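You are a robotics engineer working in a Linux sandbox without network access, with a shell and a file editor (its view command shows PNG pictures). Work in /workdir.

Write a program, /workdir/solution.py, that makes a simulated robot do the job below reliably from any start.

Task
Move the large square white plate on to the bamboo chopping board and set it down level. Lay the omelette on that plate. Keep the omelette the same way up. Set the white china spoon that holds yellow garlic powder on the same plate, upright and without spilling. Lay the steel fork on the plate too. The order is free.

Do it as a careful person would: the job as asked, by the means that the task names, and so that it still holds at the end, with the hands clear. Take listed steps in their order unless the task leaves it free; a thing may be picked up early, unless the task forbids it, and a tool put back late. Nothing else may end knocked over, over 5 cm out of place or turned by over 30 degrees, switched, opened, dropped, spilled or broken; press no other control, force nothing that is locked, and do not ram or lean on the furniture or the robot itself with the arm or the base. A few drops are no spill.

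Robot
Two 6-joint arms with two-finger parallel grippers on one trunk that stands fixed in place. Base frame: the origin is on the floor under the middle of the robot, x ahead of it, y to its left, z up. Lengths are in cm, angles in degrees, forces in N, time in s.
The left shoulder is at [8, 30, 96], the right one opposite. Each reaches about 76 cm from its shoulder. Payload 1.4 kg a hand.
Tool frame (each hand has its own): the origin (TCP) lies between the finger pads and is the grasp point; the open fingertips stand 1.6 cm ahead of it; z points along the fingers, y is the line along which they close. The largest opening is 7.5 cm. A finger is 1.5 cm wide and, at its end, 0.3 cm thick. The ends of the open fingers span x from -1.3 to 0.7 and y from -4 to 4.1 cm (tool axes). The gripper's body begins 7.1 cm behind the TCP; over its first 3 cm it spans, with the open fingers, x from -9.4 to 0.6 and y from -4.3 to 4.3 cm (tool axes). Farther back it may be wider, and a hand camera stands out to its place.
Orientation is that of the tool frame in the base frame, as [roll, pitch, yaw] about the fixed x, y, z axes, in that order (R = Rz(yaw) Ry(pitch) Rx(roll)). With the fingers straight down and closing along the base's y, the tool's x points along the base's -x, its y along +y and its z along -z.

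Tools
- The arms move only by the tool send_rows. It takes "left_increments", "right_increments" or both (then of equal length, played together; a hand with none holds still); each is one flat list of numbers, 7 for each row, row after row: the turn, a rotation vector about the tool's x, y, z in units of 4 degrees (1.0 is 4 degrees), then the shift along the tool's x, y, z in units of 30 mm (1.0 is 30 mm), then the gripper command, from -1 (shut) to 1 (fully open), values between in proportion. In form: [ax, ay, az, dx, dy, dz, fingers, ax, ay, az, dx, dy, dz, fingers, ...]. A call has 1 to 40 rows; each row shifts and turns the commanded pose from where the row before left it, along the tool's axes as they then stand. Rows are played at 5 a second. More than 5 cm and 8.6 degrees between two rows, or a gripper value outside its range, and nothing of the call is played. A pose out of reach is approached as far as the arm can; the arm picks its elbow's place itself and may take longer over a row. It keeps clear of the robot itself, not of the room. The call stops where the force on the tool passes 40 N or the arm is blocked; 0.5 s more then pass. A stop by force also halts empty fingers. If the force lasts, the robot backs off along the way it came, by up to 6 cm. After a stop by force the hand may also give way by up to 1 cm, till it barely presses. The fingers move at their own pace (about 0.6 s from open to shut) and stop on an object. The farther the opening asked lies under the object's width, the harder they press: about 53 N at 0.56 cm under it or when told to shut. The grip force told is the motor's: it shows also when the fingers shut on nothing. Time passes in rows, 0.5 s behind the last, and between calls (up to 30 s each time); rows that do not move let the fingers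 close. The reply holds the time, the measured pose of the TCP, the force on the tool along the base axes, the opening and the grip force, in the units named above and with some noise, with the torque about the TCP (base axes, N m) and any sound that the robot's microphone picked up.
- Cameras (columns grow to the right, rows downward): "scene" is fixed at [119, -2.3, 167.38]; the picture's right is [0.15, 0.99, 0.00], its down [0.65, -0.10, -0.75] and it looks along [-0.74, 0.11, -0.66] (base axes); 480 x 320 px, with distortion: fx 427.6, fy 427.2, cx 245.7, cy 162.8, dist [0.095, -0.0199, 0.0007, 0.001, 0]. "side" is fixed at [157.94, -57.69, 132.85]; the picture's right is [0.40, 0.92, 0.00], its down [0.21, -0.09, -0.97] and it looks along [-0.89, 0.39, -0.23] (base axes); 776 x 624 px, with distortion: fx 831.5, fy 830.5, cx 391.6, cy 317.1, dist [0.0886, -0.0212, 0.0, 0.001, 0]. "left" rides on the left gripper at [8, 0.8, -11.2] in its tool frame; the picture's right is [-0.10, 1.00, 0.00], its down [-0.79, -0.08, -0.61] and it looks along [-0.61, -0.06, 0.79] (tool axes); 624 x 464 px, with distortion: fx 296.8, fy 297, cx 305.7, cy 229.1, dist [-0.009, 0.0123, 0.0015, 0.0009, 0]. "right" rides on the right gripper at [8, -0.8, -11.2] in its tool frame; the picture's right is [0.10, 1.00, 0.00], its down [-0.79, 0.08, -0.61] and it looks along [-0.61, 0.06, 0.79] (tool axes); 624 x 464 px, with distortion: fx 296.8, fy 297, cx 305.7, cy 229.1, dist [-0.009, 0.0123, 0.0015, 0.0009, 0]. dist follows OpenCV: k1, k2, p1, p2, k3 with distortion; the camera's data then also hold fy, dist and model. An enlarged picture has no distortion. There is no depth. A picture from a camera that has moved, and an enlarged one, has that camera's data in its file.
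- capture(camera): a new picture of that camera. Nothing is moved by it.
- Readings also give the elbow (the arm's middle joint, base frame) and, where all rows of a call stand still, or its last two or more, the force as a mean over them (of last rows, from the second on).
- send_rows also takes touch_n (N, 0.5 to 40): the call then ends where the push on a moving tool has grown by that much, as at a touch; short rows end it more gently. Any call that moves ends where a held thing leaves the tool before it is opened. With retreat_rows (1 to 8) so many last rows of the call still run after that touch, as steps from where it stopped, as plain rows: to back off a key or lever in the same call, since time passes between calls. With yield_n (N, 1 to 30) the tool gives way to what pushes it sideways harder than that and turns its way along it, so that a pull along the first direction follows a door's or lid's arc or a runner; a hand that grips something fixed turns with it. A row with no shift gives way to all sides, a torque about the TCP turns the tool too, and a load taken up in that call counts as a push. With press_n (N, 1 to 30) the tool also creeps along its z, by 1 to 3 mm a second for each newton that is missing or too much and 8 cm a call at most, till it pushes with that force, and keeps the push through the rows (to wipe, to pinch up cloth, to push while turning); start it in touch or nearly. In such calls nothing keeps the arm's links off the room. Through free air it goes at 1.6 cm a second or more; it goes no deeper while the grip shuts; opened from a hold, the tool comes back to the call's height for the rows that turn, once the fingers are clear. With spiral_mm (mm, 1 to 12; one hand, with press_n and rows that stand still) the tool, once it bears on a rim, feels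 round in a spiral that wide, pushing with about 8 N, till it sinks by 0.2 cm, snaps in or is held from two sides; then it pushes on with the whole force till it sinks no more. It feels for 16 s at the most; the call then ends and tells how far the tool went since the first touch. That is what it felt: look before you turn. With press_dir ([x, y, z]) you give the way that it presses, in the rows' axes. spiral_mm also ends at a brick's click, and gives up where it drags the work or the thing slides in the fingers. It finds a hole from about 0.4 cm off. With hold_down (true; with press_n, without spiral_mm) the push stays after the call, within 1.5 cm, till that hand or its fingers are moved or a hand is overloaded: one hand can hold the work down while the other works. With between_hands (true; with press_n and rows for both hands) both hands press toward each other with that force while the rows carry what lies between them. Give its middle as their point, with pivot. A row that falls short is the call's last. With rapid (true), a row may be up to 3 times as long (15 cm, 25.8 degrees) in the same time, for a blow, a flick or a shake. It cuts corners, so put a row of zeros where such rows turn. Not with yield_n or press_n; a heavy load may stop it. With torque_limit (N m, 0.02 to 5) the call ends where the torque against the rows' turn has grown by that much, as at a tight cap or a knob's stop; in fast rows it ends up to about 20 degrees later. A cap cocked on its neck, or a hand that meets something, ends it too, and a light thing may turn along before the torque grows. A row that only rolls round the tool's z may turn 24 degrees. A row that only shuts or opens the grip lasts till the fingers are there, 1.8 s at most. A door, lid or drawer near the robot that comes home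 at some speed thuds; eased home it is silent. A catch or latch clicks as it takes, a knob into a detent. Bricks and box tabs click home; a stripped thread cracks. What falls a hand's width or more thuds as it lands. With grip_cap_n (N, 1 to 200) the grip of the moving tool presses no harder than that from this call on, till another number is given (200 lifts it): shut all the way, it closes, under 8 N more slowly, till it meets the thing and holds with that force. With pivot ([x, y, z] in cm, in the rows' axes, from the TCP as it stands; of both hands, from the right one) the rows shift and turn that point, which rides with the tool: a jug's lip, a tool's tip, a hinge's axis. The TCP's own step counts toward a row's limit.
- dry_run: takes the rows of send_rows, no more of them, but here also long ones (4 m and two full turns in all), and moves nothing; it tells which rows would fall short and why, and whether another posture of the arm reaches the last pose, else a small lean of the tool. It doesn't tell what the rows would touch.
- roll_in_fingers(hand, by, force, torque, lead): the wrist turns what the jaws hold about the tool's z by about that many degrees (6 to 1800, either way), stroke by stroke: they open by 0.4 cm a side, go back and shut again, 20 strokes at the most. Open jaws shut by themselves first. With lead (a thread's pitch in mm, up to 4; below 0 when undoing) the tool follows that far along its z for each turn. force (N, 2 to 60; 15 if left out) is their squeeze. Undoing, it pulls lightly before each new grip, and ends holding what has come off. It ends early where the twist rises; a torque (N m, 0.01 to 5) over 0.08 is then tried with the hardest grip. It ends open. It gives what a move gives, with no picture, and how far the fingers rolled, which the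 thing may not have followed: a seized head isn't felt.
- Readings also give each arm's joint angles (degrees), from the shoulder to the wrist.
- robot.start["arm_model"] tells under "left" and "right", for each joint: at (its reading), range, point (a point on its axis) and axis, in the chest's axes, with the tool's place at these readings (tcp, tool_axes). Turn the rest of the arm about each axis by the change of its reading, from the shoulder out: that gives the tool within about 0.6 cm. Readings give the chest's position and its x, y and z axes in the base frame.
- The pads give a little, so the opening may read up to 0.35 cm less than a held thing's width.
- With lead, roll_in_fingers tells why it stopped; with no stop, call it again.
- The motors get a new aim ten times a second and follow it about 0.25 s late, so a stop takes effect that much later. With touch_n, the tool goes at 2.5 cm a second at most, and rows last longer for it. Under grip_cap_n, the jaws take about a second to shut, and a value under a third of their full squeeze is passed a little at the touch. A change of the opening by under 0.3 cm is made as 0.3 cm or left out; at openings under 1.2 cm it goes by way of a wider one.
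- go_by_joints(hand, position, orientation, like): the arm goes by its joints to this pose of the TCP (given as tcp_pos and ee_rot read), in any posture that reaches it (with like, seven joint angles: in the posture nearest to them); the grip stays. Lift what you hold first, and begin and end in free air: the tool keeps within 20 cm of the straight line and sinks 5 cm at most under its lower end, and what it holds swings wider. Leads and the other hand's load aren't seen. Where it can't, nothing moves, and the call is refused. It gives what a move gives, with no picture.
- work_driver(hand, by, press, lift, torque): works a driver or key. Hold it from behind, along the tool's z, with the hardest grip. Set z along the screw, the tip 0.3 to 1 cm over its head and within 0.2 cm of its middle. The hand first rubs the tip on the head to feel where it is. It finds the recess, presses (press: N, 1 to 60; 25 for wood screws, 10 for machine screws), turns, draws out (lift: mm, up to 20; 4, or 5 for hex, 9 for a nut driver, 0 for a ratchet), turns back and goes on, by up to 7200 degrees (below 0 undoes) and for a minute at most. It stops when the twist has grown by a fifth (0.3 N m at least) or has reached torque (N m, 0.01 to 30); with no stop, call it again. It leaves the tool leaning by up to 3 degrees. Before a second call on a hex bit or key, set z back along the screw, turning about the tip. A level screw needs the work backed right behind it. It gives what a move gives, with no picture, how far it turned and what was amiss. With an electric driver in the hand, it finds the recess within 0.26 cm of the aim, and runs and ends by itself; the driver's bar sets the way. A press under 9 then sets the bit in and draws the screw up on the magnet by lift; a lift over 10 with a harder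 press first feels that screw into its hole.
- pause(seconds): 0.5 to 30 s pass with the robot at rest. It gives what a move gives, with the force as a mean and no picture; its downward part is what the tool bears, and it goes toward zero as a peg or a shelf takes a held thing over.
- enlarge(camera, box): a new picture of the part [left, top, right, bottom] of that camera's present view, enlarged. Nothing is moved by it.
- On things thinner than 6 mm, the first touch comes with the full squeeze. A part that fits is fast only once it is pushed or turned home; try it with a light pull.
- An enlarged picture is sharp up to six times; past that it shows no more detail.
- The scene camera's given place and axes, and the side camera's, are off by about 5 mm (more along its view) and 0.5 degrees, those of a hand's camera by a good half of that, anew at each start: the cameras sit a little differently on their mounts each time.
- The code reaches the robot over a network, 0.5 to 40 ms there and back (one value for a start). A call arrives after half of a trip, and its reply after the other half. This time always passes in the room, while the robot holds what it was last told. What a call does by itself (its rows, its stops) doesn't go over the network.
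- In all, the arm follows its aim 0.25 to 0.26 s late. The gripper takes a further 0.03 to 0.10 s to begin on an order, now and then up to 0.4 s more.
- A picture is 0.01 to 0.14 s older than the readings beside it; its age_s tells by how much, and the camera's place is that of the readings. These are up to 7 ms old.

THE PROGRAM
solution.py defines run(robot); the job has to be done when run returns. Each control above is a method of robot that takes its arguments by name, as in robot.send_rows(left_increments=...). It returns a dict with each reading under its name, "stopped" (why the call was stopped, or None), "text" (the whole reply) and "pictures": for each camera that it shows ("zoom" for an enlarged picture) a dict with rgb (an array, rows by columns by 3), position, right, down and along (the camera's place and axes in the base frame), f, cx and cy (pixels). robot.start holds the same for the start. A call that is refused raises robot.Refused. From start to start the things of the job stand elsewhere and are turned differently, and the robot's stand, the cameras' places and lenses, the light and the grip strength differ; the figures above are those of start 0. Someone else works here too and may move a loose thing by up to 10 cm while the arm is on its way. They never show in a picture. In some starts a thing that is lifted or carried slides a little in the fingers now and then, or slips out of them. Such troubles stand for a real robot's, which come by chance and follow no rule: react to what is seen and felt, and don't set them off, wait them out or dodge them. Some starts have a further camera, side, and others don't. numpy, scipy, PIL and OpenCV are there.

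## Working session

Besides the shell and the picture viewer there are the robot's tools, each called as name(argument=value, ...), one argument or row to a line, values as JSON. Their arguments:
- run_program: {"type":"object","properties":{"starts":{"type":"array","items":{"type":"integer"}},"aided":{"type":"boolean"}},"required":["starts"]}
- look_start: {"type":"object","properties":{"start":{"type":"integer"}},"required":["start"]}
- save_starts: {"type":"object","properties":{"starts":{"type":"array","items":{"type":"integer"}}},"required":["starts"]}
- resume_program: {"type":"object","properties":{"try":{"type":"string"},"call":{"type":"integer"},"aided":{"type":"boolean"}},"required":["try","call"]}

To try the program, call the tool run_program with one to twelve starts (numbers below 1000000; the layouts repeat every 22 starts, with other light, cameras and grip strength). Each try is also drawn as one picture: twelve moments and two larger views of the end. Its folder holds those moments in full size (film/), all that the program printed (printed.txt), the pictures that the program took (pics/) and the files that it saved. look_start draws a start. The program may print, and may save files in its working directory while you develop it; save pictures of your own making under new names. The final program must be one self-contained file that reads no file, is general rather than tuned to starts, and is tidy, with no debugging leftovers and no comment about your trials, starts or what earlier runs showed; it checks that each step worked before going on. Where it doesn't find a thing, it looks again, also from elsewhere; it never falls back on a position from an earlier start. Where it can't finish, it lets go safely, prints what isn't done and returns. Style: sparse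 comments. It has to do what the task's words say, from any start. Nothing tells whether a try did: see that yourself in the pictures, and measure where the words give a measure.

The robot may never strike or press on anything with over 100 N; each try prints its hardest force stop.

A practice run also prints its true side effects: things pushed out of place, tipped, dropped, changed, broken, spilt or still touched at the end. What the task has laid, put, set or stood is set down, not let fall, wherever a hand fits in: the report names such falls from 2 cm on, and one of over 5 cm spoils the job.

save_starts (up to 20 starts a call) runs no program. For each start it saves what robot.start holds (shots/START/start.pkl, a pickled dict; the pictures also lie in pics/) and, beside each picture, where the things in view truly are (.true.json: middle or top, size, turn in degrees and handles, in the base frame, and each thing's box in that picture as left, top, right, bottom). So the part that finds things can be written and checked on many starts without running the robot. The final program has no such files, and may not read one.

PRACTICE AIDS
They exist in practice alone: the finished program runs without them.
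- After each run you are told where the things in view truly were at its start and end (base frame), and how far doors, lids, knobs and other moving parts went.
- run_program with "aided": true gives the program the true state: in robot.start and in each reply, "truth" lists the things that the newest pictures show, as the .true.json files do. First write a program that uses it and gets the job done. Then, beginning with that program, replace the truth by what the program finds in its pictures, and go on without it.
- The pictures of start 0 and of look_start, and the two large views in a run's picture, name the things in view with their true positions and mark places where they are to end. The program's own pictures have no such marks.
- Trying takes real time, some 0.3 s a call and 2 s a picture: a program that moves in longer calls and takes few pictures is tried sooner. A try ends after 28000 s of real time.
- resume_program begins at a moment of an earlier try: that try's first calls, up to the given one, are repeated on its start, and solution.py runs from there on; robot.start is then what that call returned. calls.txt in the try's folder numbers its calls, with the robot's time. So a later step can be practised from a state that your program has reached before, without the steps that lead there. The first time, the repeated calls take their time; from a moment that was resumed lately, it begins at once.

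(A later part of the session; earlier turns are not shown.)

```bash
cd /workdir && ls && wc -l src/* && cat src/f_job.py
```

```text
dev
pics
runs
shots
solution.py
src
start0
viz
  155 src/a_geom.py
  161 src/b_shapes.py
  265 src/c_vision.py
  207 src/d_arm.py
  231 src/e_room.py
  440 src/f_job.py
 1459 total


# ---------------------------------------------------------------- the job

STEPS = {"plate": "the plate is not on the board", "omelette": "the omelette is not on the plate",
         "fork": "the fork is not on the plate", "spoon": "the garlic spoon is not on the plate"}
TRIES = 14


class Lost(Trouble):
    """A thing is not where it was taken to be."""


class Job:
    def __init__(self, robot):
        self.robot = robot
        self.arms = {hand: Arm(robot, hand) for hand in MOUNT}
        self.left = self.arms["left"]
        self.scene = View(robot.start["pictures"]["scene"])
        self.room = Room()
        self.at_work = self.hold = None
        self.dropped, self.searches = set(), 0

    # ------------------------------------------------------------ getting about

    def travel(self, arm, goal, pace=4.0):
        """By the joints, in an arc that clears everything."""
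        start, end = arm.q, arm.motors(goal)
        points = hand_points(arm.gap)
        for lift in range(0, 41, 5):
            def way(t):
                return start + t * (end - start) - [0, lift * np.sin(np.pi * t), 0, 0, 0, 0]

            poses = [arm.pose_at(way(t)) for t in np.linspace(0, 1, 21)]
            swept = np.array([pose.carry(points) for pose in poses])
            over = np.minimum(self.room.headroom(swept, 1.5), swept[..., 2].min(1) - COUNTER - 3)
            steps = np.array([apart(a, b) for a, b in zip(poses, poses[1:])]).max(0) * 20
            path = [way(t) for t in eased(int(1.4 * max(steps[0], steps[1] / 1.8) / pace) + 2)]
            if over.min() >= min(over[0], over[-1], 2.5) - 0.3 and arm.can_follow(path):
                return arm.follow(path)
        raise Trouble(f"the {arm.hand} arm has no free way")

    def park(self, arm):
        side = np.sign(MOUNT[arm.hand][1])
        goal = Pose(np.array([21.0, 35 * side, 105]), tool_axes(18 * side, 20))
        if arm.pose.p[2] < COUNTER:
            arm.glide(Pose(np.r_[arm.pose.p[:2] - [3, 0], COUNTER + 10], arm.pose.R), 2.5)
        if apart(arm.pose, goal)[0] > 2:
            self.travel(arm, goal)

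    # ------------------------------------------------------------ looking

    def zoom(self, low, high):
        """An enlarged scene picture of that part of the counter."""
        corners = self.scene.project(box_points(*zip(low, high), (COUNTER, COUNTER + 5)))
        size = np.array(self.scene.free.shape[::-1])
        box = np.r_[corners.min(0).clip(0, size - 40), corners.max(0).clip(40, size)]
        view = View(self.robot.enlarge(camera="scene", box=[int(v) for v in box])["pictures"]["zoom"])
        view.pose, view.plate = self.scene.pose, self.room.get("plate")
        for arm in self.arms.values():
            view.hide(arm.bodies())
        return view

    def hand_view(self):
        view = self.left.look()
        view.plate = self.room.get("plate")
        return view

    def around(self, name, reach):
        return self.room[name].p[:2] - reach, self.room[name].p[:2] + reach

    def zoom_on(self, name, spare=4.0):
        return self.zoom(*self.around(name, SHAPES[name].size + spare))

    def overview(self, x, y):
        """What the left hand sees of that spot from high up."""
        arm = self.left
        heading = np.degrees(np.arctan2(*((x, y) - MOUNT["left"][:2])[::-1]))
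        back, lean = combinations(range(2, 36, 2), range(0, 41, 5))
        poses = Pose([x, y, COUNTER + 15] - back[:, None] * rot("z", heading)[:, 0], tool_axes(heading, lean))
        seen = (poses @ arm.mount).inverse().carry(np.array([[x, y, COUNTER + 2]]))[:, 0]
        merit = enough(arm.room(poses), 4, 10) - 5 * np.abs(seen[:, 1] / seen[:, 2] + 0.33) - 0.02 * lean
        if arm.gap < FULL_OPENING:
            arm.grip(FULL_OPENING)
        self.travel(arm, poses.pick(merit.argmax()))
        return self.hand_view()

    def locate(self, name, views, area, least=0.02):
        """Finds the thing anew, and tells how far it has moved and turned."""
        shape, before = SHAPES[name], self.room.get(name)
        pose, evidence = find(shape, views, self.room.grounds(name), *area, before)
        if evidence < least:
            raise Lost(f"the {name} is not to be seen")
        before = before or pose
        self.room[name] = pose.turned_like(before, shape.period)
        return np.hypot(*(pose.p - before.p)[:2]), abs(wrap(pose.yaw - before.yaw, shape.period))

    def confirm(self, name, views, within, turned):
        distance, angle = self.locate(name, views, self.around(name, 12))
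        if distance > within or angle > turned:
            raise Lost(f"the {name} has been moved")

    def board_view(self, spare):
        view = self.zoom_on("board", spare)
        view.hide([self.room.body("plate")])
        return view

    def board_is_there(self):
        return refine(BOARD, [self.board_view(2)], level(COUNTER), self.room["board"], 0)[1] > -0.01

    def survey(self):
        """Finds board and plate, and sets the scene camera right by the board."""
        for arm in self.arms.values():
            self.park(arm)
        self.room.clear()
        whole = self.zoom(*AREA)
        for name in ("board", "plate"):
            self.locate(name, [whole], AREA)
        view, board = self.board_view(0), self.room["board"]

        def poses(x):
            return Pose(view.given.p + x[:3], turn(x[3:6]) @ view.given.R), flat_pose(x[6], x[7], COUNTER, x[8])

        fit = Fit([0] * 6 + [*board.p[:2], board.yaw], [0.5] * 3 + [0.4] * 3 + [0.6, 0.6, 2])
        if fit.add_outline(view, poses):
            self.scene.pose, self.room["board"] = poses(fit.x)
        self.locate("plate", [self.zoom_on("plate")], self.around("plate", 2))
        self.room["scale"] = flat_pose(*self.room["plate"].p[:2], COUNTER, 0)

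    def calibrate(self, arm):
        arm.errors, views = Fit(ERROR_MEAN, ERROR_SPREAD), []
        arm.grip(FULL_OPENING)
        for goal in itertools.islice(board_views(self.room, arm), 14):
            try:
                self.travel(arm, goal)
            except Trouble:
                continue
            view = arm.look()
            view.hide([self.room.body("plate")], 8 if views else 25)
            if arm.learn_board(view, self.room["board"]):
                views.append(view)
            if len(views) == 6:
                break
        if len(views) < 4 or not self.board_is_there():
            raise Lost(f"the {arm.hand} hand's camera does not find the board")
        arm.learn_fingertips(views)
        arm.calibrated = True

    def seek(self, names):
        """Searches the whole counter; for what is not plain to see, also with the hand from changing places."""
        (x0, y0), (x1, y1) = AREA
        wide, close = [self.zoom((x0, y - 21), (x1, y + 21)) for y in np.linspace(y0 + 19, y1 - 19, 3)], []
        for least in (0.12, 0.03):
            for view in wide + close if "plate" not in names else ():
                view.hide([self.room.body("scale")])
            for name in set(names) - set(self.room):
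                with contextlib.suppress(Lost):
                    self.locate(name, wide + close, AREA, least / 2)
                    area, view = self.around(name, 5), self.zoom_on(name)
                    del self.room[name]
                    self.locate(name, [view] + close, area, least)
            if close or set(names) <= set(self.room):
                return
            self.searches += 1
            x, y = self.room["board"].p[:2] + [(3, 6), (-6, 0), (-2, -5)][self.searches % 3]
            close = [self.overview(x, y + aside) for aside in ((-25, -5) if "plate" in names else (0, 15, 32))]
            self.park(self.left)

    def refresh(self, names):
        for name in set(names) & set(self.room):
            try:
                self.locate(name, [self.zoom_on(name)], self.around(name, 5), 0.1)
            except Lost:
                del self.room[name]
        if not set(names) <= set(self.room):
            self.seek(names)

    def look_round(self):
        """Finds everything afresh, with the arms out of the way."""
        for arm in self.arms.values():
            self.park(arm)
        self.refresh(["plate"])
        if "plate" not in self.room:
            raise Lost("the plate is not to be found")
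        if not self.board_is_there():
            self.locate("board", [self.board_view(11)], self.around("board", 12))
        self.refresh(GRIPS)

    # ------------------------------------------------------------ taking hold and letting go

    def is_holding(self):
        arm, name = self.at_work
        if name == "plate":
            return arm.gap == 0 and 0.12 < arm.opening < 1.2
        grip = GRIPS[name]
        if not grip.shut:
            return arm.gap == 0 and -0.75 < arm.opening - grip.width < 1.3
        while arm.squeeze < 1.2 and grip.shut - 1.1 < arm.gap <= grip.shut:
            arm.grip(arm.gap - 0.4, rest=3)
        return arm.squeeze > 0.4

    def check_hold(self):
        if not self.is_holding():
            raise Lost(f"the {self.at_work[1]} is not in the fingers")

    def let_go(self):
        """Ends a step that went wrong: sets down what is still held, and gets the hand clear."""
        arm, name = self.at_work
        hold, self.hold = self.hold, None
        if hold:
            arm.grip(arm.gap, rest=5)
            if self.is_holding():
                sink = self.room.without(name).headroom((arm.pose @ hold.inverse()).carry(SHAPES[name].feet))
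                arm.glide(backed(arm.pose, 0, -sink), 0.4, exactly=False, free=False)
            elif name in GRIPS:
                self.dropped.add(name)
        self.release()

    def release(self):
        arm, name = self.at_work
        self.hold = None
        if arm.load is not NO_LOAD:
            goal = arm.pose
            arm.load, arm.bias = NO_LOAD, np.zeros(6)
            arm.trace([goal], exactly=False, free=False)
        start = arm.pose
        if name == "plate":
            arm.grip(RIM_OPENING, rest=3)
            arm.glide(backed(arm.pose, 4.5), 0.8, exactly=False, free=False)
            clear = backed(start, 4.5, 6)
        else:
            arm.grip(max(arm.gap, arm.opening + RELEASE * (arm.squeeze > 2), GRIPS[name].width + RELEASE), rest=4)
            arm.glide(backed(arm.pose, 0, 2.6), 0.7, exactly=False, free=False)
            clear = hover(start)
        self.at_work = None
        arm.glide(clear, exactly=False)

    # ------------------------------------------------------------ the plate

    def plate_plan(self):
        for arm in self.arms.values():
            for plan in plate_plans(self.room, arm)[:6]:
                take, put = self.room["plate"] @ plan.hold, plan.place @ plan.hold
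                stops = [backed(take, 4.5, 6), backed(take, 4.5), take, put, backed(put, 4.5), backed(put, 4.5, 6)]
                ends = [arm.q] + [arm.motors(pose) for pose in stops]
                if arm.can_follow(np.vstack([np.linspace(a, b, 6) for a, b in zip(ends, ends[1:])])):
                    return plan
        raise Trouble("the plate is out of reach")

    def take_plate(self, arm, hold):
        arm.grip(RIM_OPENING)
        self.travel(arm, backed(self.room["plate"] @ hold, 4.5, 6))
        self.confirm("plate", [self.zoom_on("plate")], 1.0, 5)
        take = self.room["plate"] @ hold
        arm.glide(backed(take, 4.5))
        arm.settle(backed(take, 4.5))
        self.at_work = arm, "plate"
        arm.glide(take, 0.8)
        arm.settle(take, tries=1)
        self.confirm("plate", [self.zoom_on("plate")], 0.7, 5)
        arm.grip(0, 200, rest=4)
        self.check_hold()
        self.hold = self.room["plate"].inverse() @ arm.pose

    def carry_plate(self, arm, place):
        start, end = arm.pose @ self.hold.inverse(), place.shifted(PLATE_LIFT * UP)
        arm.trace([between(start, end, t) @ self.hold for t in eased(int(apart(start, end)[0]) + 3)])
        arm.settle(end @ self.hold, 0.4)
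        self.check_hold()
        self.room["plate"] = end

    def move_plate(self):
        plan = self.plate_plan()
        arm, place = plan.arm, plan.place
        if not arm.calibrated:
            return self.calibrate(arm)
        self.take_plate(arm, plan.hold)
        origin, lifted = self.room["plate"], backed(arm.pose, 0, PLATE_LIFT)
        arm.load = PLATE_WEIGHT, self.hold.inverse().p
        arm.glide(lifted, 0.4)
        arm.settle(lifted)
        self.carry_plate(arm, place)
        if not self.board_is_there():
            place = origin
            self.carry_plate(arm, place)
        arm.glide(place @ self.hold, 0.4, free=False)
        self.room["plate"] = place
        self.release()

    # ------------------------------------------------------------ the things

    def close_in(self, name):
        """Brings the hand over the thing, until a fresh look agrees with the plan."""
        arm = self.left
        if arm.gap < FULL_OPENING:
            arm.grip(FULL_OPENING)
        for _ in range(5):
            plan = laying_plan(self.room, arm, name)
            if plan is None:
                raise Trouble(f"there is no safe way to take the {name}")
            self.travel(arm, hover(self.room[name] @ plan.hold))
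            views = [self.hand_view(), self.zoom(*self.around(name, 20))]
            moves = [self.locate(name, views, self.around(name, 12))]
            for other in set(GRIPS) & set(self.room) - {name}:
                if apart(self.room[other], self.room[name])[0] < 18 and not self.room.is_laid(other):
                    with contextlib.suppress(Lost):
                        moves.append((self.locate(other, views, self.around(other, 11), 0.2)[0] / 2, 0))
            if (np.array(moves) < (1.2, 10)).all():
                return plan
        raise Lost(f"the {name} does not stay in place")

    def look_at_hold(self, views):
        """Notes how the thing now sits in the fingers."""
        arm, name = self.at_work
        self.check_hold()
        thing = arm.pose @ self.hold.inverse()
        seen, evidence = find(SHAPES[name], views, [level(thing.p[2])], thing.p[:2] - 3, thing.p[:2] + 3, thing)
        swing = wrap(seen.yaw - thing.yaw, SHAPES[name].period)
        if evidence > 0.12 and abs(swing) < 50 and not GRIPS[name].droop:
            self.hold = Pose(seen.p, rot("z", swing) @ thing.R).inverse() @ arm.pose

    def aim(self, name, hold):
        """The hand's pose on the thing; it keeps its present turn if the joints allow no other."""
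        arm, thing = self.left, self.room[name]
        if arm.room(thing @ hold) < 2.5:
            thing = Pose(thing.p, arm.pose.R @ hold.R.T)
        return thing @ hold

    def pick_up(self, name):
        arm, grip = self.left, GRIPS[name]
        plan = self.close_in(name)
        arm.grip(plan.opening)
        arm.glide(backed(self.aim(name, plan.hold), 0, 2.8))
        self.at_work = arm, name
        views = [self.hand_view(), self.zoom_on(name)]
        self.confirm(name, views, 1.5, 12)
        close, evidence = refine(SHAPES[name], views[:1], plane(self.room[name]), self.room[name])
        if evidence > 0.15:
            self.room[name] = close
        self.dropped.discard(name)
        arm.lower(self.aim(name, plan.hold))
        arm.grip(grip.shut, grip.force, rest=7)
        self.check_hold()
        self.hold = self.room[name].inverse() @ arm.pose
        self.look_at_hold([self.hand_view(), self.zoom_on(name)])
        del self.room[name]
        return plan.place

    def carry(self, place):
        """Takes what is held to over that place, no higher than need be."""
        arm, name = self.at_work
        shape, thing = SHAPES[name], arm.pose @ self.hold.inverse()
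        feet = shape.feet - GRIPS[name].droop * (0.3 + 0.7 * np.abs(shape.feet[:, :1]) / shape.size) * UP
        way = self.room.way_across(np.vstack([feet, self.hold.carry(hand_points(arm.opening))]),
                                   flat_pose(*thing.p, thing.yaw), place, 1.2, 1.2)
        arm.glide(way.pick(0) @ self.hold, 0.7)
        if (arm.pose @ self.hold.inverse()).p[2] < way.p[0, 2] - 0.4:
            arm.settle(way.pick(0) @ self.hold, tries=1)
        self.check_hold()
        arm.trace([way.pick(k) @ self.hold for k in range(1, len(way.p))])

    def follow_plate(self, views):
        """Notes where the plate and its load are now, and tells whether it has been moved."""
        before, load = self.room["plate"], [name for name in GRIPS if self.room.is_laid(name)]
        pose, evidence = find(PLATE, views, self.room.grounds("plate"), *self.around("plate", 11), before)
        if evidence < 0.1 or apart(before, pose)[0] < 1.5:
            return False
        self.room["plate"] = pose.turned_like(before, PLATE.period)
        for name in load:
            self.room[name] = self.room["plate"] @ before.inverse() @ self.room[name]
        return True

    def lay(self, name):
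        arm, place = self.left, self.pick_up(name)

        def best(otherwise):
            merit, place = best_place(self.room, arm, name, self.hold)
            return place if np.isfinite(merit) else otherwise

        for _ in range(2):
            place = best(place)
            self.carry(place)
            views = [self.hand_view(), self.zoom_on("plate", 8)]
            if not self.follow_plate(views):
                break
        else:
            raise Lost("the plate does not stay in place")
        self.look_at_hold(views)
        height = (arm.pose @ self.hold.inverse()).p[2] - place.p[2]
        arm.glide(backed(place @ self.hold, 0, height), 0.7)
        arm.lower(place @ self.hold)
        self.room[name] = place
        self.release()

    # ------------------------------------------------------------ all in turn

    def undone(self):
        return [name for name in STEPS if not self.room.is_laid(name)]

    def next_thing(self):
        """The first that is easy to take, or else the easiest. What has fallen on to the plate is laid anew."""
        merits, undone = {}, self.undone()
        for name in (set(undone) | self.dropped) & set(self.room):
            plan = laying_plan(self.room, self.left, name)
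            if plan and (name in undone or plan.merit > -3):
                merits[name] = plan.merit if plan.merit < -3 else 0
        if undone and not merits:
            raise Lost(f"the {undone[0]} is not to be found, or cannot be taken")
        return max((name for name in GRIPS if name in merits), key=merits.get, default=None)

    def step(self):
        """Looks, does the next thing that is needed, and tells whether nothing was."""
        if self.at_work:
            self.let_go()
        if not self.left.calibrated:
            self.survey()
            self.calibrate(self.left)
        self.look_round()
        name = "plate" if "plate" in self.undone() else self.next_thing()
        if name == "plate":
            self.move_plate()
        elif name:
            self.lay(name)
        return name is None


def run(robot):
    job, trouble = Job(robot), "out of tries"
    for _ in range(TRIES):
        try:
            if job.step():
                return
        except Trouble as error:
            trouble = error
    with contextlib.suppress(Trouble):
        if job.at_work:
            job.let_go()
        for arm in job.arms.values():
            job.park(arm)
    print("Not done:", "; ".join(STEPS[name] for name in job.undone()), f"({trouble})")
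```

```bash
cd /workdir && cat src/e_room.py
```

```text
# ---------------------------------------------------------------- what stands where

AREA = np.array([30.0, -50.0]), np.array([72.0, 65.0])
SUPPORTS = "scale", "board", "plate"


class Room(dict):
    """The things' poses by name."""

    def only(self, *names):
        return Room({name: pose for name, pose in self.items() if name in names})

    def without(self, *names):
        return self.only(*(set(self) - set(names)))

    def reliefs(self, x, y):
        """For each thing, the distance from its outline and the height of its top."""
        for name, pose in self.items():
            u, v, _ = np.moveaxis(flat_pose(*pose.p, pose.yaw).local(np.stack([x, y, 0 * x], -1)), -1, 0)
            yield SHAPES[name].distance(u, v), plane(pose)(x, y) + SHAPES[name].top(u, v)

    def height(self, x, y, margin=0.0):
        tops = [top * (distance < margin) for distance, top in self.reliefs(x, y)]
        return np.max([level(COUNTER)(x, y)] + tops, 0)

    def grounds(self, name):
        """The heights that the thing may be standing on: it can also lie under the plate's rim."""
        if name in GRIPS:
            return self.only("board", "plate").height, self.only("board").height
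        return (level(COUNTER + SCALE_HEIGHT * (name == "plate")),)

    def headroom(self, points, margin=0.0):
        """How far each set of points can sink."""
        return gaps(points, lambda x, y: self.height(x, y, margin)).min(-1)

    def clearance(self, points):
        """How near each set of points comes to a thing."""
        x, y, z = np.moveaxis(points, -1, 0)
        return np.min([level(9.0)(x, y)] + [np.maximum(d, z - top) for d, top in self.reliefs(x, y)], 0).min(-1)

    def body(self, name):
        shape = SHAPES[name]
        top = np.c_[shape.feet[:, :2] * 1.05, shape.top(*shape.feet[:, :2].T) + 0.2]
        return self[name].carry(np.vstack([shape.feet, top]))

    def is_laid(self, name):
        """Whether the plate stands flat on the board, or a thing lies well on the plate."""
        if name not in self or "plate" not in self:
            return False
        if name == "plate":
            return board_distance(*self["board"].local(self["plate"].p)[:2]) < -PLATE_FOOT - 0.5
        feet = SHAPES[name].feet
        feet = self[name].carry(feet[feet[:, 2] < 0.3])
        return (np.hypot(*self["plate"].local(self[name].p)[:2]) < GRIPS[name].leeway
                and plate_distance(*self["plate"].local(feet).T[:2]).max() < 0)

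    def way_across(self, points, start, end, height, pace):
        """Level poses that keep the points that high over everything between two places."""
        swing = wrap(end.yaw - start.yaw)
        length = max(np.linalg.norm(end.p - start.p), abs(swing) / 4, 1.0)
        t = np.r_[0, eased(int(1.5 * length / pace) + 2)]
        x, y, _ = (start.p + t[:, None] * (end.p - start.p)).T
        need = height - self.headroom(flat_pose(x, y, 0, start.yaw + t * swing).carry(points), 2.5)
        z = (need - 0.8 * length * np.abs(t[:, None] - t)).max(1)
        return flat_pose(x, y, z, start.yaw + t * swing)


# ---------------------------------------------------------------- choosing holds and places

# Where along it and how askew a thing may be taken, its height and width there, the fingers' opening before and
# on it, their force, how far its ends droop, its place on the plate, and how far from the middle it may end.
Grip = namedtuple("Grip", "stations skews height width opening shut force droop slot leeway")
GRIPS = {"omelette": Grip((-1.2, 0, 1.2), range(-20, 21, 10), 1.2, 5.7, 7.5, 3.9, 6, 2.6, (0, -4.5), 7.5),
         "fork": Grip((-6.5, -4.5, -3, -1.5, -0.5, 1, 2.5), (-10, 0, 10), 0.95, 0.8, 3.0, 0, 30, 0, (0.0, 0.5), 9.0),
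         "spoon": Grip((0,), range(-40, 41, 10), 1.3, 4.1, 6.0, 0, 15, 0, (0.5, 4.5), 6.5)}
PINCH = np.array([-0.05, 0.0, 0.7])
TIP_GAP, RELEASE = 0.2, 0.9
RIM_OPENING, RIM_PINCH, RIM_DEPTH = 1.7, np.array([-0.9, 0.0, 0.0]), 1.4
PLATE_WEIGHT, PLATE_LIFT = 5.5, 1.9

# The hold is the tool's pose in the thing's frame, the place the thing's pose at the end.
Plan = namedtuple("Plan", "merit arm opening hold place")


def hover(pose):
    return backed(pose, 3.0, 3.0)


def hand_points(opening):
    return np.vstack(hand_parts(opening))


def enough(value, least, plenty):
    """Nought when there is plenty, -1 at the least that will do, and hopeless below it."""
    return np.where(value < least, -np.inf, -(np.maximum(plenty - value, 0) / (plenty - least)) ** 2)


def ease_of_reach(arm, *stacks):
    return enough(np.min([arm.room(poses) for poses in stacks], 0), 2.5, 14)


def board_views(room, arm):
    """Hand poses that show the board well, each as unlike the others as can be."""
    board, plate = room["board"], room["plate"]
    x, y, z, heading, lean, roll = np.hstack([
        combinations(np.arange(24, 53, 4), board.p[1] + np.arange(-30, 31, 6), (101, 104, 108),
                     np.arange(-100, 101, 20), *manner)
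        for manner in (((0, 15, 30), (0,)), ((60, 75), (-90, 90)))])
    poses = Pose(np.c_[x, y, z], tool_axes(heading, lean) @ rot("z", roll))
    poses = poses.pick(arm.room(poses) > 12)
    hand = poses.carry(np.vstack([PALM[::3], CAMERA[::3]]))
    poses = poses.pick((hand[..., 2].min(1) > COUNTER + 10) & (hand[..., 0].min(1) > 17))
    eyes = poses @ arm.mount
    edge = BOARD_OUTLINE[0][::4]
    marks = board.carry(np.c_[edge, np.full(len(edge), 0.5)])
    seen = eyes.inverse().carry(marks)
    u, v = np.moveaxis(seen[..., :2] / np.maximum(seen[..., 2:], 0.1), -1, 0)
    rays = eyes.p[:, None] - marks
    worth = ((np.abs(u) < 0.92) & (v > -0.66) & (v < 0.2) & ((v < -0.1) | (np.abs(np.abs(u) - 0.45) > 0.2))
             & ~behind_plate(plate, marks, eyes.p[:, None], 1.5)
             & (rays[..., 2] > 0.25 * np.linalg.norm(rays, axis=2))).mean(1)
    good = worth > 0.75 * worth.max()
    poses, worth = poses.pick(good), worth[good]
    q = arm.rough_motors(poses) * [1.5, 1, 1, 1, 1, 0.5]
    chosen = [worth.argmax()]
    while True:
        yield poses.pick(chosen[-1])
        chosen.append((np.linalg.norm(q[:, None] - q[chosen], axis=2).min(1) * worth).argmax())


def rim_holds():
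    side, aside, slant, flip = combinations((0, 90, 180, 270), (-12, 0, 12), range(-45, 46, 15), (-1, 1))
    out = rot("z", side + aside)[..., 0]
    radii = np.arange(10, 15, 0.02)
    edge = radii[np.abs(plate_distance(*(out[:, :2].T[..., None] * radii))).argmin(1)]
    x, y, _ = (out * (edge - RIM_DEPTH)[:, None]).T

    def middle(x, y):
        return (plate_top(x, y) + plate_bottom(x, y)) / 2

    normal = np.c_[middle(x - 0.5, y) - middle(x + 0.5, y), middle(x, y - 0.5) - middle(x, y + 0.5), 0 * x + 1]
    normal /= np.linalg.norm(normal, axis=1, keepdims=True)
    across = np.cross(out, normal)
    across /= np.linalg.norm(across, axis=1, keepdims=True)
    R = np.stack([across, normal, np.cross(across, normal)], -1)
    R = np.where((R[..., 2] * out).sum(1)[:, None, None] > 0, R @ rot("y", 180), R) @ rot("y", slant) @ rot("z", 90 - 90 * flip)
    return Pose(np.c_[x, y, middle(x, y)] - R @ RIM_PINCH, R), -0.5 * (slant / 45) ** 2 - 0.1 * np.abs(aside) / 12


def plate_plans(room, arm):
    """Ways to pinch the plate's rim and set it on the board, the best first."""
    def merit(tools, room):
        parts = [backed(tools, back).carry(part) for back in (0, 2, 4.5) for part in hand_parts(RIM_OPENING)]
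        fingers = np.min([room.without("plate").headroom(p, 0.5) for k, p in enumerate(parts) if k % 5 < 2], 0)
        body = np.min([room.headroom(p, 1.0) for k, p in enumerate(parts) if k % 5 >= 2], 0)
        return (enough(fingers, 0.1, 0.7) + enough(body, 0.5, 1.5)
                + ease_of_reach(arm, tools, backed(tools, 4.5), backed(tools, 0, 3), backed(tools, 4.5, 6)))

    plate, board = room["plate"], room["board"]
    away = (plate.p - board.p) * [1, 1, 0]
    middle = board.p + 1.2 * away / np.linalg.norm(away) + BOARD_HEIGHT * UP
    holds, taking = rim_holds()
    taking = taking + merit(plate @ holds, room)
    holds, taking = holds.pick(np.isfinite(taking)), taking[np.isfinite(taking)]
    plans = []
    for swing in range(-45, 46, 15) if len(taking) else ():
        place = flat_pose(*middle, plate.yaw + swing)
        total = taking + merit(place @ holds, Room(room, plate=place)) - 0.3 * abs(swing) / 45
        plans += [Plan(total[k], arm, RIM_OPENING, holds.pick(k), place) for k in np.flatnonzero(np.isfinite(total))]
    return sorted(plans, key=lambda plan: -plan.merit)


def top_holds(room, arm, name, opening):
    """The best ways to take a thing from above, as plans without a place."""
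    grip, shape, thing = GRIPS[name], SHAPES[name], room[name]
    station, skew, flip, lean, bank = combinations(grip.stations, grip.skews, (0, 180), range(0, 46, 5),
                                                   (-26, -16, -8, 0, 8, 16, 26))
    R = tool_axes(skew + flip, lean, bank)
    tools = thing @ Pose(np.c_[station, 0 * skew, 0 * skew] - R @ PINCH, R)
    ground = room.only(*SUPPORTS) if thing.p[2] > COUNTER + 0.1 else Room()
    fingers = np.vstack(finger_points(opening))
    rise = np.maximum(TIP_GAP - ground.headroom(tools.carry(fingers), 0.2),
                      -0.6 - thing.local(tools.carry(fingers))[..., 2].min(1))
    tools = tools.shifted(rise[:, None] * UP)
    tips = np.max([thing.local(tools.carry(f))[..., 2].min(1) for f in finger_points(grip.width)], 0)
    merit = (ease_of_reach(arm, tools, hover(tools), backed(tools, 0, 3 + grip.droop))
             + 1.5 * enough(np.minimum(shape.top(station, 0 * station), grip.height) - tips, 0.15, 0.8)
             - 0.8 * (skew / max(grip.skews)) ** 2 - 0.3 * (lean / 45) ** 2 - 0.02 * np.abs(bank)
             - 4 * (station / shape.size) ** 2 - 0.6 * (grip.opening - opening))
    tools, merit = tools.pick(np.isfinite(merit)), merit[np.isfinite(merit)]
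    merit = (merit + 3 * enough(room.without(name, *ground).clearance(tools.carry(fingers)), -0.25, 0.8)
             + 2 * enough(room.clearance(tools.carry(np.vstack([PALM, MOTOR, CAMERA]))), 0.5, 1.3))
    return [Plan(merit[k], arm, opening, thing.inverse() @ tools.pick(k), None)
            for k in np.argsort(-merit)[:30] if np.isfinite(merit[k])]


def best_place(room, arm, name, hold):
    """Where on the plate the thing goes best, held like this: side by side, pointing away from the arm."""
    grip, shape, plate = GRIPS[name], SHAPES[name], room["plate"]
    bearing = np.degrees(np.arctan2(*(plate.p - MOUNT["left"])[1::-1]))
    ahead, aside, swing = combinations((-1, 0, 1), np.arange(-grip.leeway + 1, grip.leeway - 0.9, 0.5), range(-30, 31, 10))
    flip = 180 * (hold.R[0, 0] > 0)
    places = flat_pose(*plate.p, bearing) @ flat_pose(ahead + grip.slot[0] * (-1 if flip else 1), aside, 0, swing + flip)
    dish, others = room.only("plate"), room.without(name, *SUPPORTS)
    places = places.shifted(-dish.headroom(places.carry(shape.feet))[:, None] * UP)
    fingers = hold.carry(np.vstack(finger_points(grip.width + RELEASE)))
    body = hold.carry(np.vstack([PALM, MOTOR, CAMERA]))
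    drop = np.maximum(0.05 - dish.headroom(places.carry(fingers)), 0)
    places = places.shifted(drop[:, None] * UP)
    tools, feet = places @ hold, places.carry(shape.feet)
    overhang = plate_distance(*np.moveaxis(plate.local(feet), -1, 0)[:2]).max(1)
    merit = (ease_of_reach(arm, tools, hover(tools), backed(tools, 0, 3.5 + grip.droop)) + enough(-drop, -1.0, 0)
             + 1.5 * enough(others.clearance(places.carry(fingers)), 0.0, 0.6)
             + 1.5 * enough(others.clearance(feet * [1, 1, 0]), 0.15, 1.0)
             + enough(room.without(name).clearance(places.carry(body)), 0.4, 1.2) + enough(-overhang, -1.5, 0.3)
             - 0.1 * np.abs(ahead) - 0.4 * np.abs(aside - grip.slot[1]) - 0.8 * (swing / 30) ** 2)
    return merit.max(), places.pick(merit.argmax())


def laying_plan(room, arm, name):
    grip, best = GRIPS[name], None
    plans = top_holds(room, arm, name, grip.opening) + top_holds(room, arm, name, grip.width + RELEASE)
    for plan in sorted(plans, key=lambda plan: -plan.merit):
        if best and plan.merit < best.merit:
            break
        more, place = best_place(room, arm, name, plan.hold)
        if np.isfinite(more) and (best is None or plan.merit + more > best.merit):
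            best = plan._replace(merit=plan.merit + more, place=place)
    return best
```

```bash
cd /workdir && cat src/d_arm.py
```

```text
# ---------------------------------------------------------------- one arm

SAG = np.array([0.0, 0.06, -0.06, 0.39, 1.1, 1.1])  # degrees per N m that the motors do not read
GIVE = np.array([0.75, 0.75, 0.75, 5.7, 5.7, 5.7])  # and those that they do read
LINK_WEIGHTS, HAND_MIDDLE = np.array([14.4, 9.6, 4.6, 3.9, 7.4]), [-4.2, 0, -10.5]
SWING_PLAY = 0.14
FRICTION_LAG = np.array([0.17, 0.3, 0.3, 0.25, 0.25, 0.2])
# Joint offsets, shift and tilt of the mount, shift and turn of the camera.
ERROR_MEAN = [0, 0.15, 0.7, 0, 0, 0, 0, 0, -0.3, 0, -1.05, 0, 0, 0, 0, 0, 0]
ERROR_SPREAD = [1, 0.6, 0.8, 3, 3, 3, 1.6, 1.3, 0.6, 0.6, 0.6, 0.3, 0.3, 0.3, 0.3, 0.3, 0.3]
NO_LOAD = 0.0, np.zeros(3)
TIP_MARKS = np.array([[0.62, -3.93, 1.6], [0.62, 3.93, 1.6]])


class Stopped(Trouble):
    """The robot cut a move short."""


def eased(count):
    t = np.arange(1, count + 1) / count
    return t - np.sin(2 * np.pi * t) / (4 * np.pi)


def between(start, end, t):
    return Pose(start.p + t * (end.p - start.p), turn(t * turn_of(end.R @ start.R.T)) @ start.R)


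def backed(pose, back, up=0.0):
    return pose.shifted(up * UP - back * pose.R[..., 2])


def apart(a, b):
    return np.linalg.norm(a.p - b.p), np.linalg.norm(turn_of(a.R @ b.R.T))


class Arm:
    """Poses are true ones; joint angles are the motors'."""

    def __init__(self, robot, hand):
        self.robot, self.hand = robot, hand
        self.read(robot.start)
        self.aim, self.bias, self.gap = self.reading, np.zeros(6), FULL_OPENING
        self.mount = self.reading.inverse() @ View(robot.start["pictures"][hand]).given
        self.errors = Fit(ERROR_MEAN, ERROR_SPREAD)
        self.load = NO_LOAD
        self.calibrated = False

    def read(self, reply):
        self.reply = reply
        self.reading = Pose(np.array(reply[self.hand + "_tcp_pos"], float),
                            Rotation.from_euler("xyz", reply[self.hand + "_ee_rot"], degrees=True).as_matrix())
        self.q = joints(self.hand, self.reading)
        self.opening, self.squeeze = reply[self.hand + "_opening"], reply[self.hand + "_grasp_force"]

    def torques(self, q, own):
        bones, tool = skeleton(self.hand, q), forward(self.hand, q)
        swung = rot("z", q[0])
        axes = [UP, swung[:, 1], swung[:, 1], swung[:, 1], (tool.R @ rot("z", -q[5]))[:, 0], tool.R[:, 2]]
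        weights = np.r_[own * LINK_WEIGHTS, self.load[0]]
        places = np.vstack([(bones[:-1] + bones[1:]) / 2, bones[-1], tool.carry(np.array([HAND_MIDDLE, self.load[1]]))])
        return np.array([np.cross(weights[first:] @ (places[first:] - bones[pivot]), -UP) @ axis / 100
                         for axis, pivot, first in zip(axes, (0, 0, 1, 2, 3, 3), (0, 0, 1, 2, 4, 4))])

    def sag(self, q):
        return SAG * self.torques(q, 1)

    def droop(self, q):
        return -GIVE * self.torques(q, 0)

    def footing(self, x):
        tilt = turn([x[9], x[10], 0])
        return Pose(MOUNT[self.hand] + x[6:9] - tilt @ MOUNT[self.hand], tilt)

    def bent(self, q):
        play = -SWING_PLAY * np.sign(joints(self.hand, self.aim)[0] - q[0])
        return q + self.sag(q) + [play, 0, 0, 0, 0, 0]

    def tool_at(self, bent, x):
        return self.footing(x) @ forward(self.hand, bent + x[:6])

    def lens(self, x):
        return Pose(self.mount.p + x[11:14], turn(x[14:17]) @ self.mount.R)

    @property
    def pose(self):
        return self.tool_at(self.bent(self.q), self.errors.x)

    def pose_at(self, q):
        return self.tool_at(q + self.sag(q), self.errors.x)

    def rough_motors(self, poses):
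        return joints(self.hand, self.footing(self.errors.x).inverse() @ poses) - self.errors.x[:6]

    def motors(self, pose):
        q = self.rough_motors(pose)
        return q - self.sag(q)

    def room(self, poses):
        """Degrees left to the nearest joint limit."""
        q = self.rough_motors(poses)
        return np.minimum(slack(q), slack(q + self.errors.x[:6]) + 1)

    def bodies(self):
        bones = skeleton(self.hand, self.q)
        cube = box_points(*[(-5, 5)] * 3)
        links = [np.vstack([a + cube, b + cube]) for a, b in zip(bones[:-1], bones[1:])]
        stalk = np.vstack([box_points((-2, 8), (-1.5, 1.5), (-13.5, -11.5))])
        return links + [self.pose.carry(part) for part in hand_parts(self.opening) + [stalk]]

    def look(self):
        view = View(self.robot.capture(camera=self.hand)["pictures"][self.hand])
        view.bent = self.bent(joints(self.hand, view.given @ self.mount.inverse()))
        self.place_view(view)
        tool = view.pose @ self.lens(self.errors.x).inverse()
        view.hide([tool.carry(part) for part in hand_parts(self.opening)[:4]], 5 if self.calibrated else 10)
        return view

    def place_view(self, view):
        view.pose = self.tool_at(view.bent, self.errors.x) @ self.lens(self.errors.x)

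    def learn_board(self, view, board):
        return self.errors.add_outline(view, lambda x: (self.tool_at(view.bent, x) @ self.lens(x), board))

    def learn_fingertips(self, views):
        """The open fingers are what stays dark in all the views."""
        view, grey, tips = views[0], np.max([v.grey for v in views], 0), []
        for guess in view.project(TIP_MARKS, self.mount):
            x, y = np.meshgrid(guess[0] + np.arange(-22, 22, 0.25), guess[1] + np.arange(-22, 28, 0.25))
            window = sample(grey, np.dstack([x, y]))
            labels, _ = ndimage.label(window < (np.percentile(window, 3) + np.percentile(window, 70)) / 2)
            finger = labels == np.bincount(labels[-1], labels[-1] > 0).argmax()
            if not labels[-1].any() or finger[0].any():
                return
            top = y[finger].min()
            tips.append([x[finger & (y < top + 2)].mean(), top])
        self.errors.add(lambda x: np.repeat(view.project(TIP_MARKS, self.lens(x)) - tips, 12, 0).ravel())

    def rows(self, aims):
        steps = [a.inverse() @ b for a, b in zip([self.aim] + aims, aims)]
        fingers = 2 * self.gap / FULL_OPENING - 1
        return {self.hand + "_increments":
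                [float(v) for step in steps for v in (*turn_of(step.R) / 4, *step.p / 3, fingers)]}

    def can_follow(self, path):
        aims = [forward(self.hand, path[k]) for k in np.unique(np.linspace(0, len(path) - 1, 30).astype(int))]
        try:
            return "every row is in reach" in self.robot.dry_run(**self.rows(aims))["text"]
        except self.robot.Refused:
            return False

    def play(self, path, rest=1, **options):
        """Sends the motors through these joint angles."""
        aims = [self.aim]
        for q in path:
            start, goal = aims[-1], forward(self.hand, q)
            distance, angle = apart(start, goal)
            count = int(max(distance / 4.5, angle / 8)) + 1
            aims += [between(start, goal, (k + 1) / count) for k in range(count)]
        aims = aims[1:] + aims[-1:] * rest
        while aims:
            now, aims = aims[:40], aims[40:]
            self.read(self.robot.send_rows(**self.rows(now), **options))
            self.aim = now[-1]
            if self.reply["stopped"] or "out of reach" in self.reply["text"]:
                self.aim, self.bias = self.reading, np.zeros(6)
                raise Stopped(self.reply["stopped"] or "out of reach")

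    def follow(self, path, free=True, **options):
        """Like play, but ahead of the joints' friction and lag, which it learns in free air."""
        path = np.array(path)
        moving = np.clip((path - np.vstack([[self.q] * 3, path])[:len(path)]) / 0.2, -1, 1)
        self.play([q + FRICTION_LAG * m + self.bias + self.droop(q) for q, m in zip(path, moving)], **options)
        if free:
            self.bias = np.clip(self.bias + 0.8 * np.abs(moving[-1]) * (path[-1] - self.q), -4, 4)

    def trace(self, poses, exactly=True, **options):
        path = np.array([self.motors(pose) for pose in poses])
        if exactly and slack(path).min() < min(slack(self.q), 0) - 0.5:
            raise Trouble("the way is out of reach")
        self.follow(path.clip(*JOINT_RANGE.T), **options)

    def glide(self, goal, pace=1.5, **options):
        """Straight to the goal, at about pace cm a row."""
        start = self.pose
        distance, angle = apart(start, goal)
        self.trace([between(start, goal, t) for t in eased(int(max(distance, angle / 2.5) / pace) + 2)], **options)

    def settle(self, goal, within=0.3, tries=3):
        for _ in range(tries):
            distance, angle = apart(self.pose, goal)
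            if distance < within and angle < 8 * within:
                break
            self.follow([self.motors(goal)])

    def lower(self, goal):
        """The last of the way down, gently and far enough."""
        self.glide(backed(goal, 0, 0.7), 0.6)
        self.glide(goal, 0.25, free=False)
        short = self.pose.p[2] - goal.p[2]
        if short > 0.15:
            self.play([joints(self.hand, self.aim.shifted(-min(short, 0.4) * UP))])

    def grip(self, gap, force=None, rest=1):
        self.gap = float(np.clip(gap, 0, FULL_OPENING))
        self.play([], rest, **({"grip_cap_n": force} if force else {}))
```

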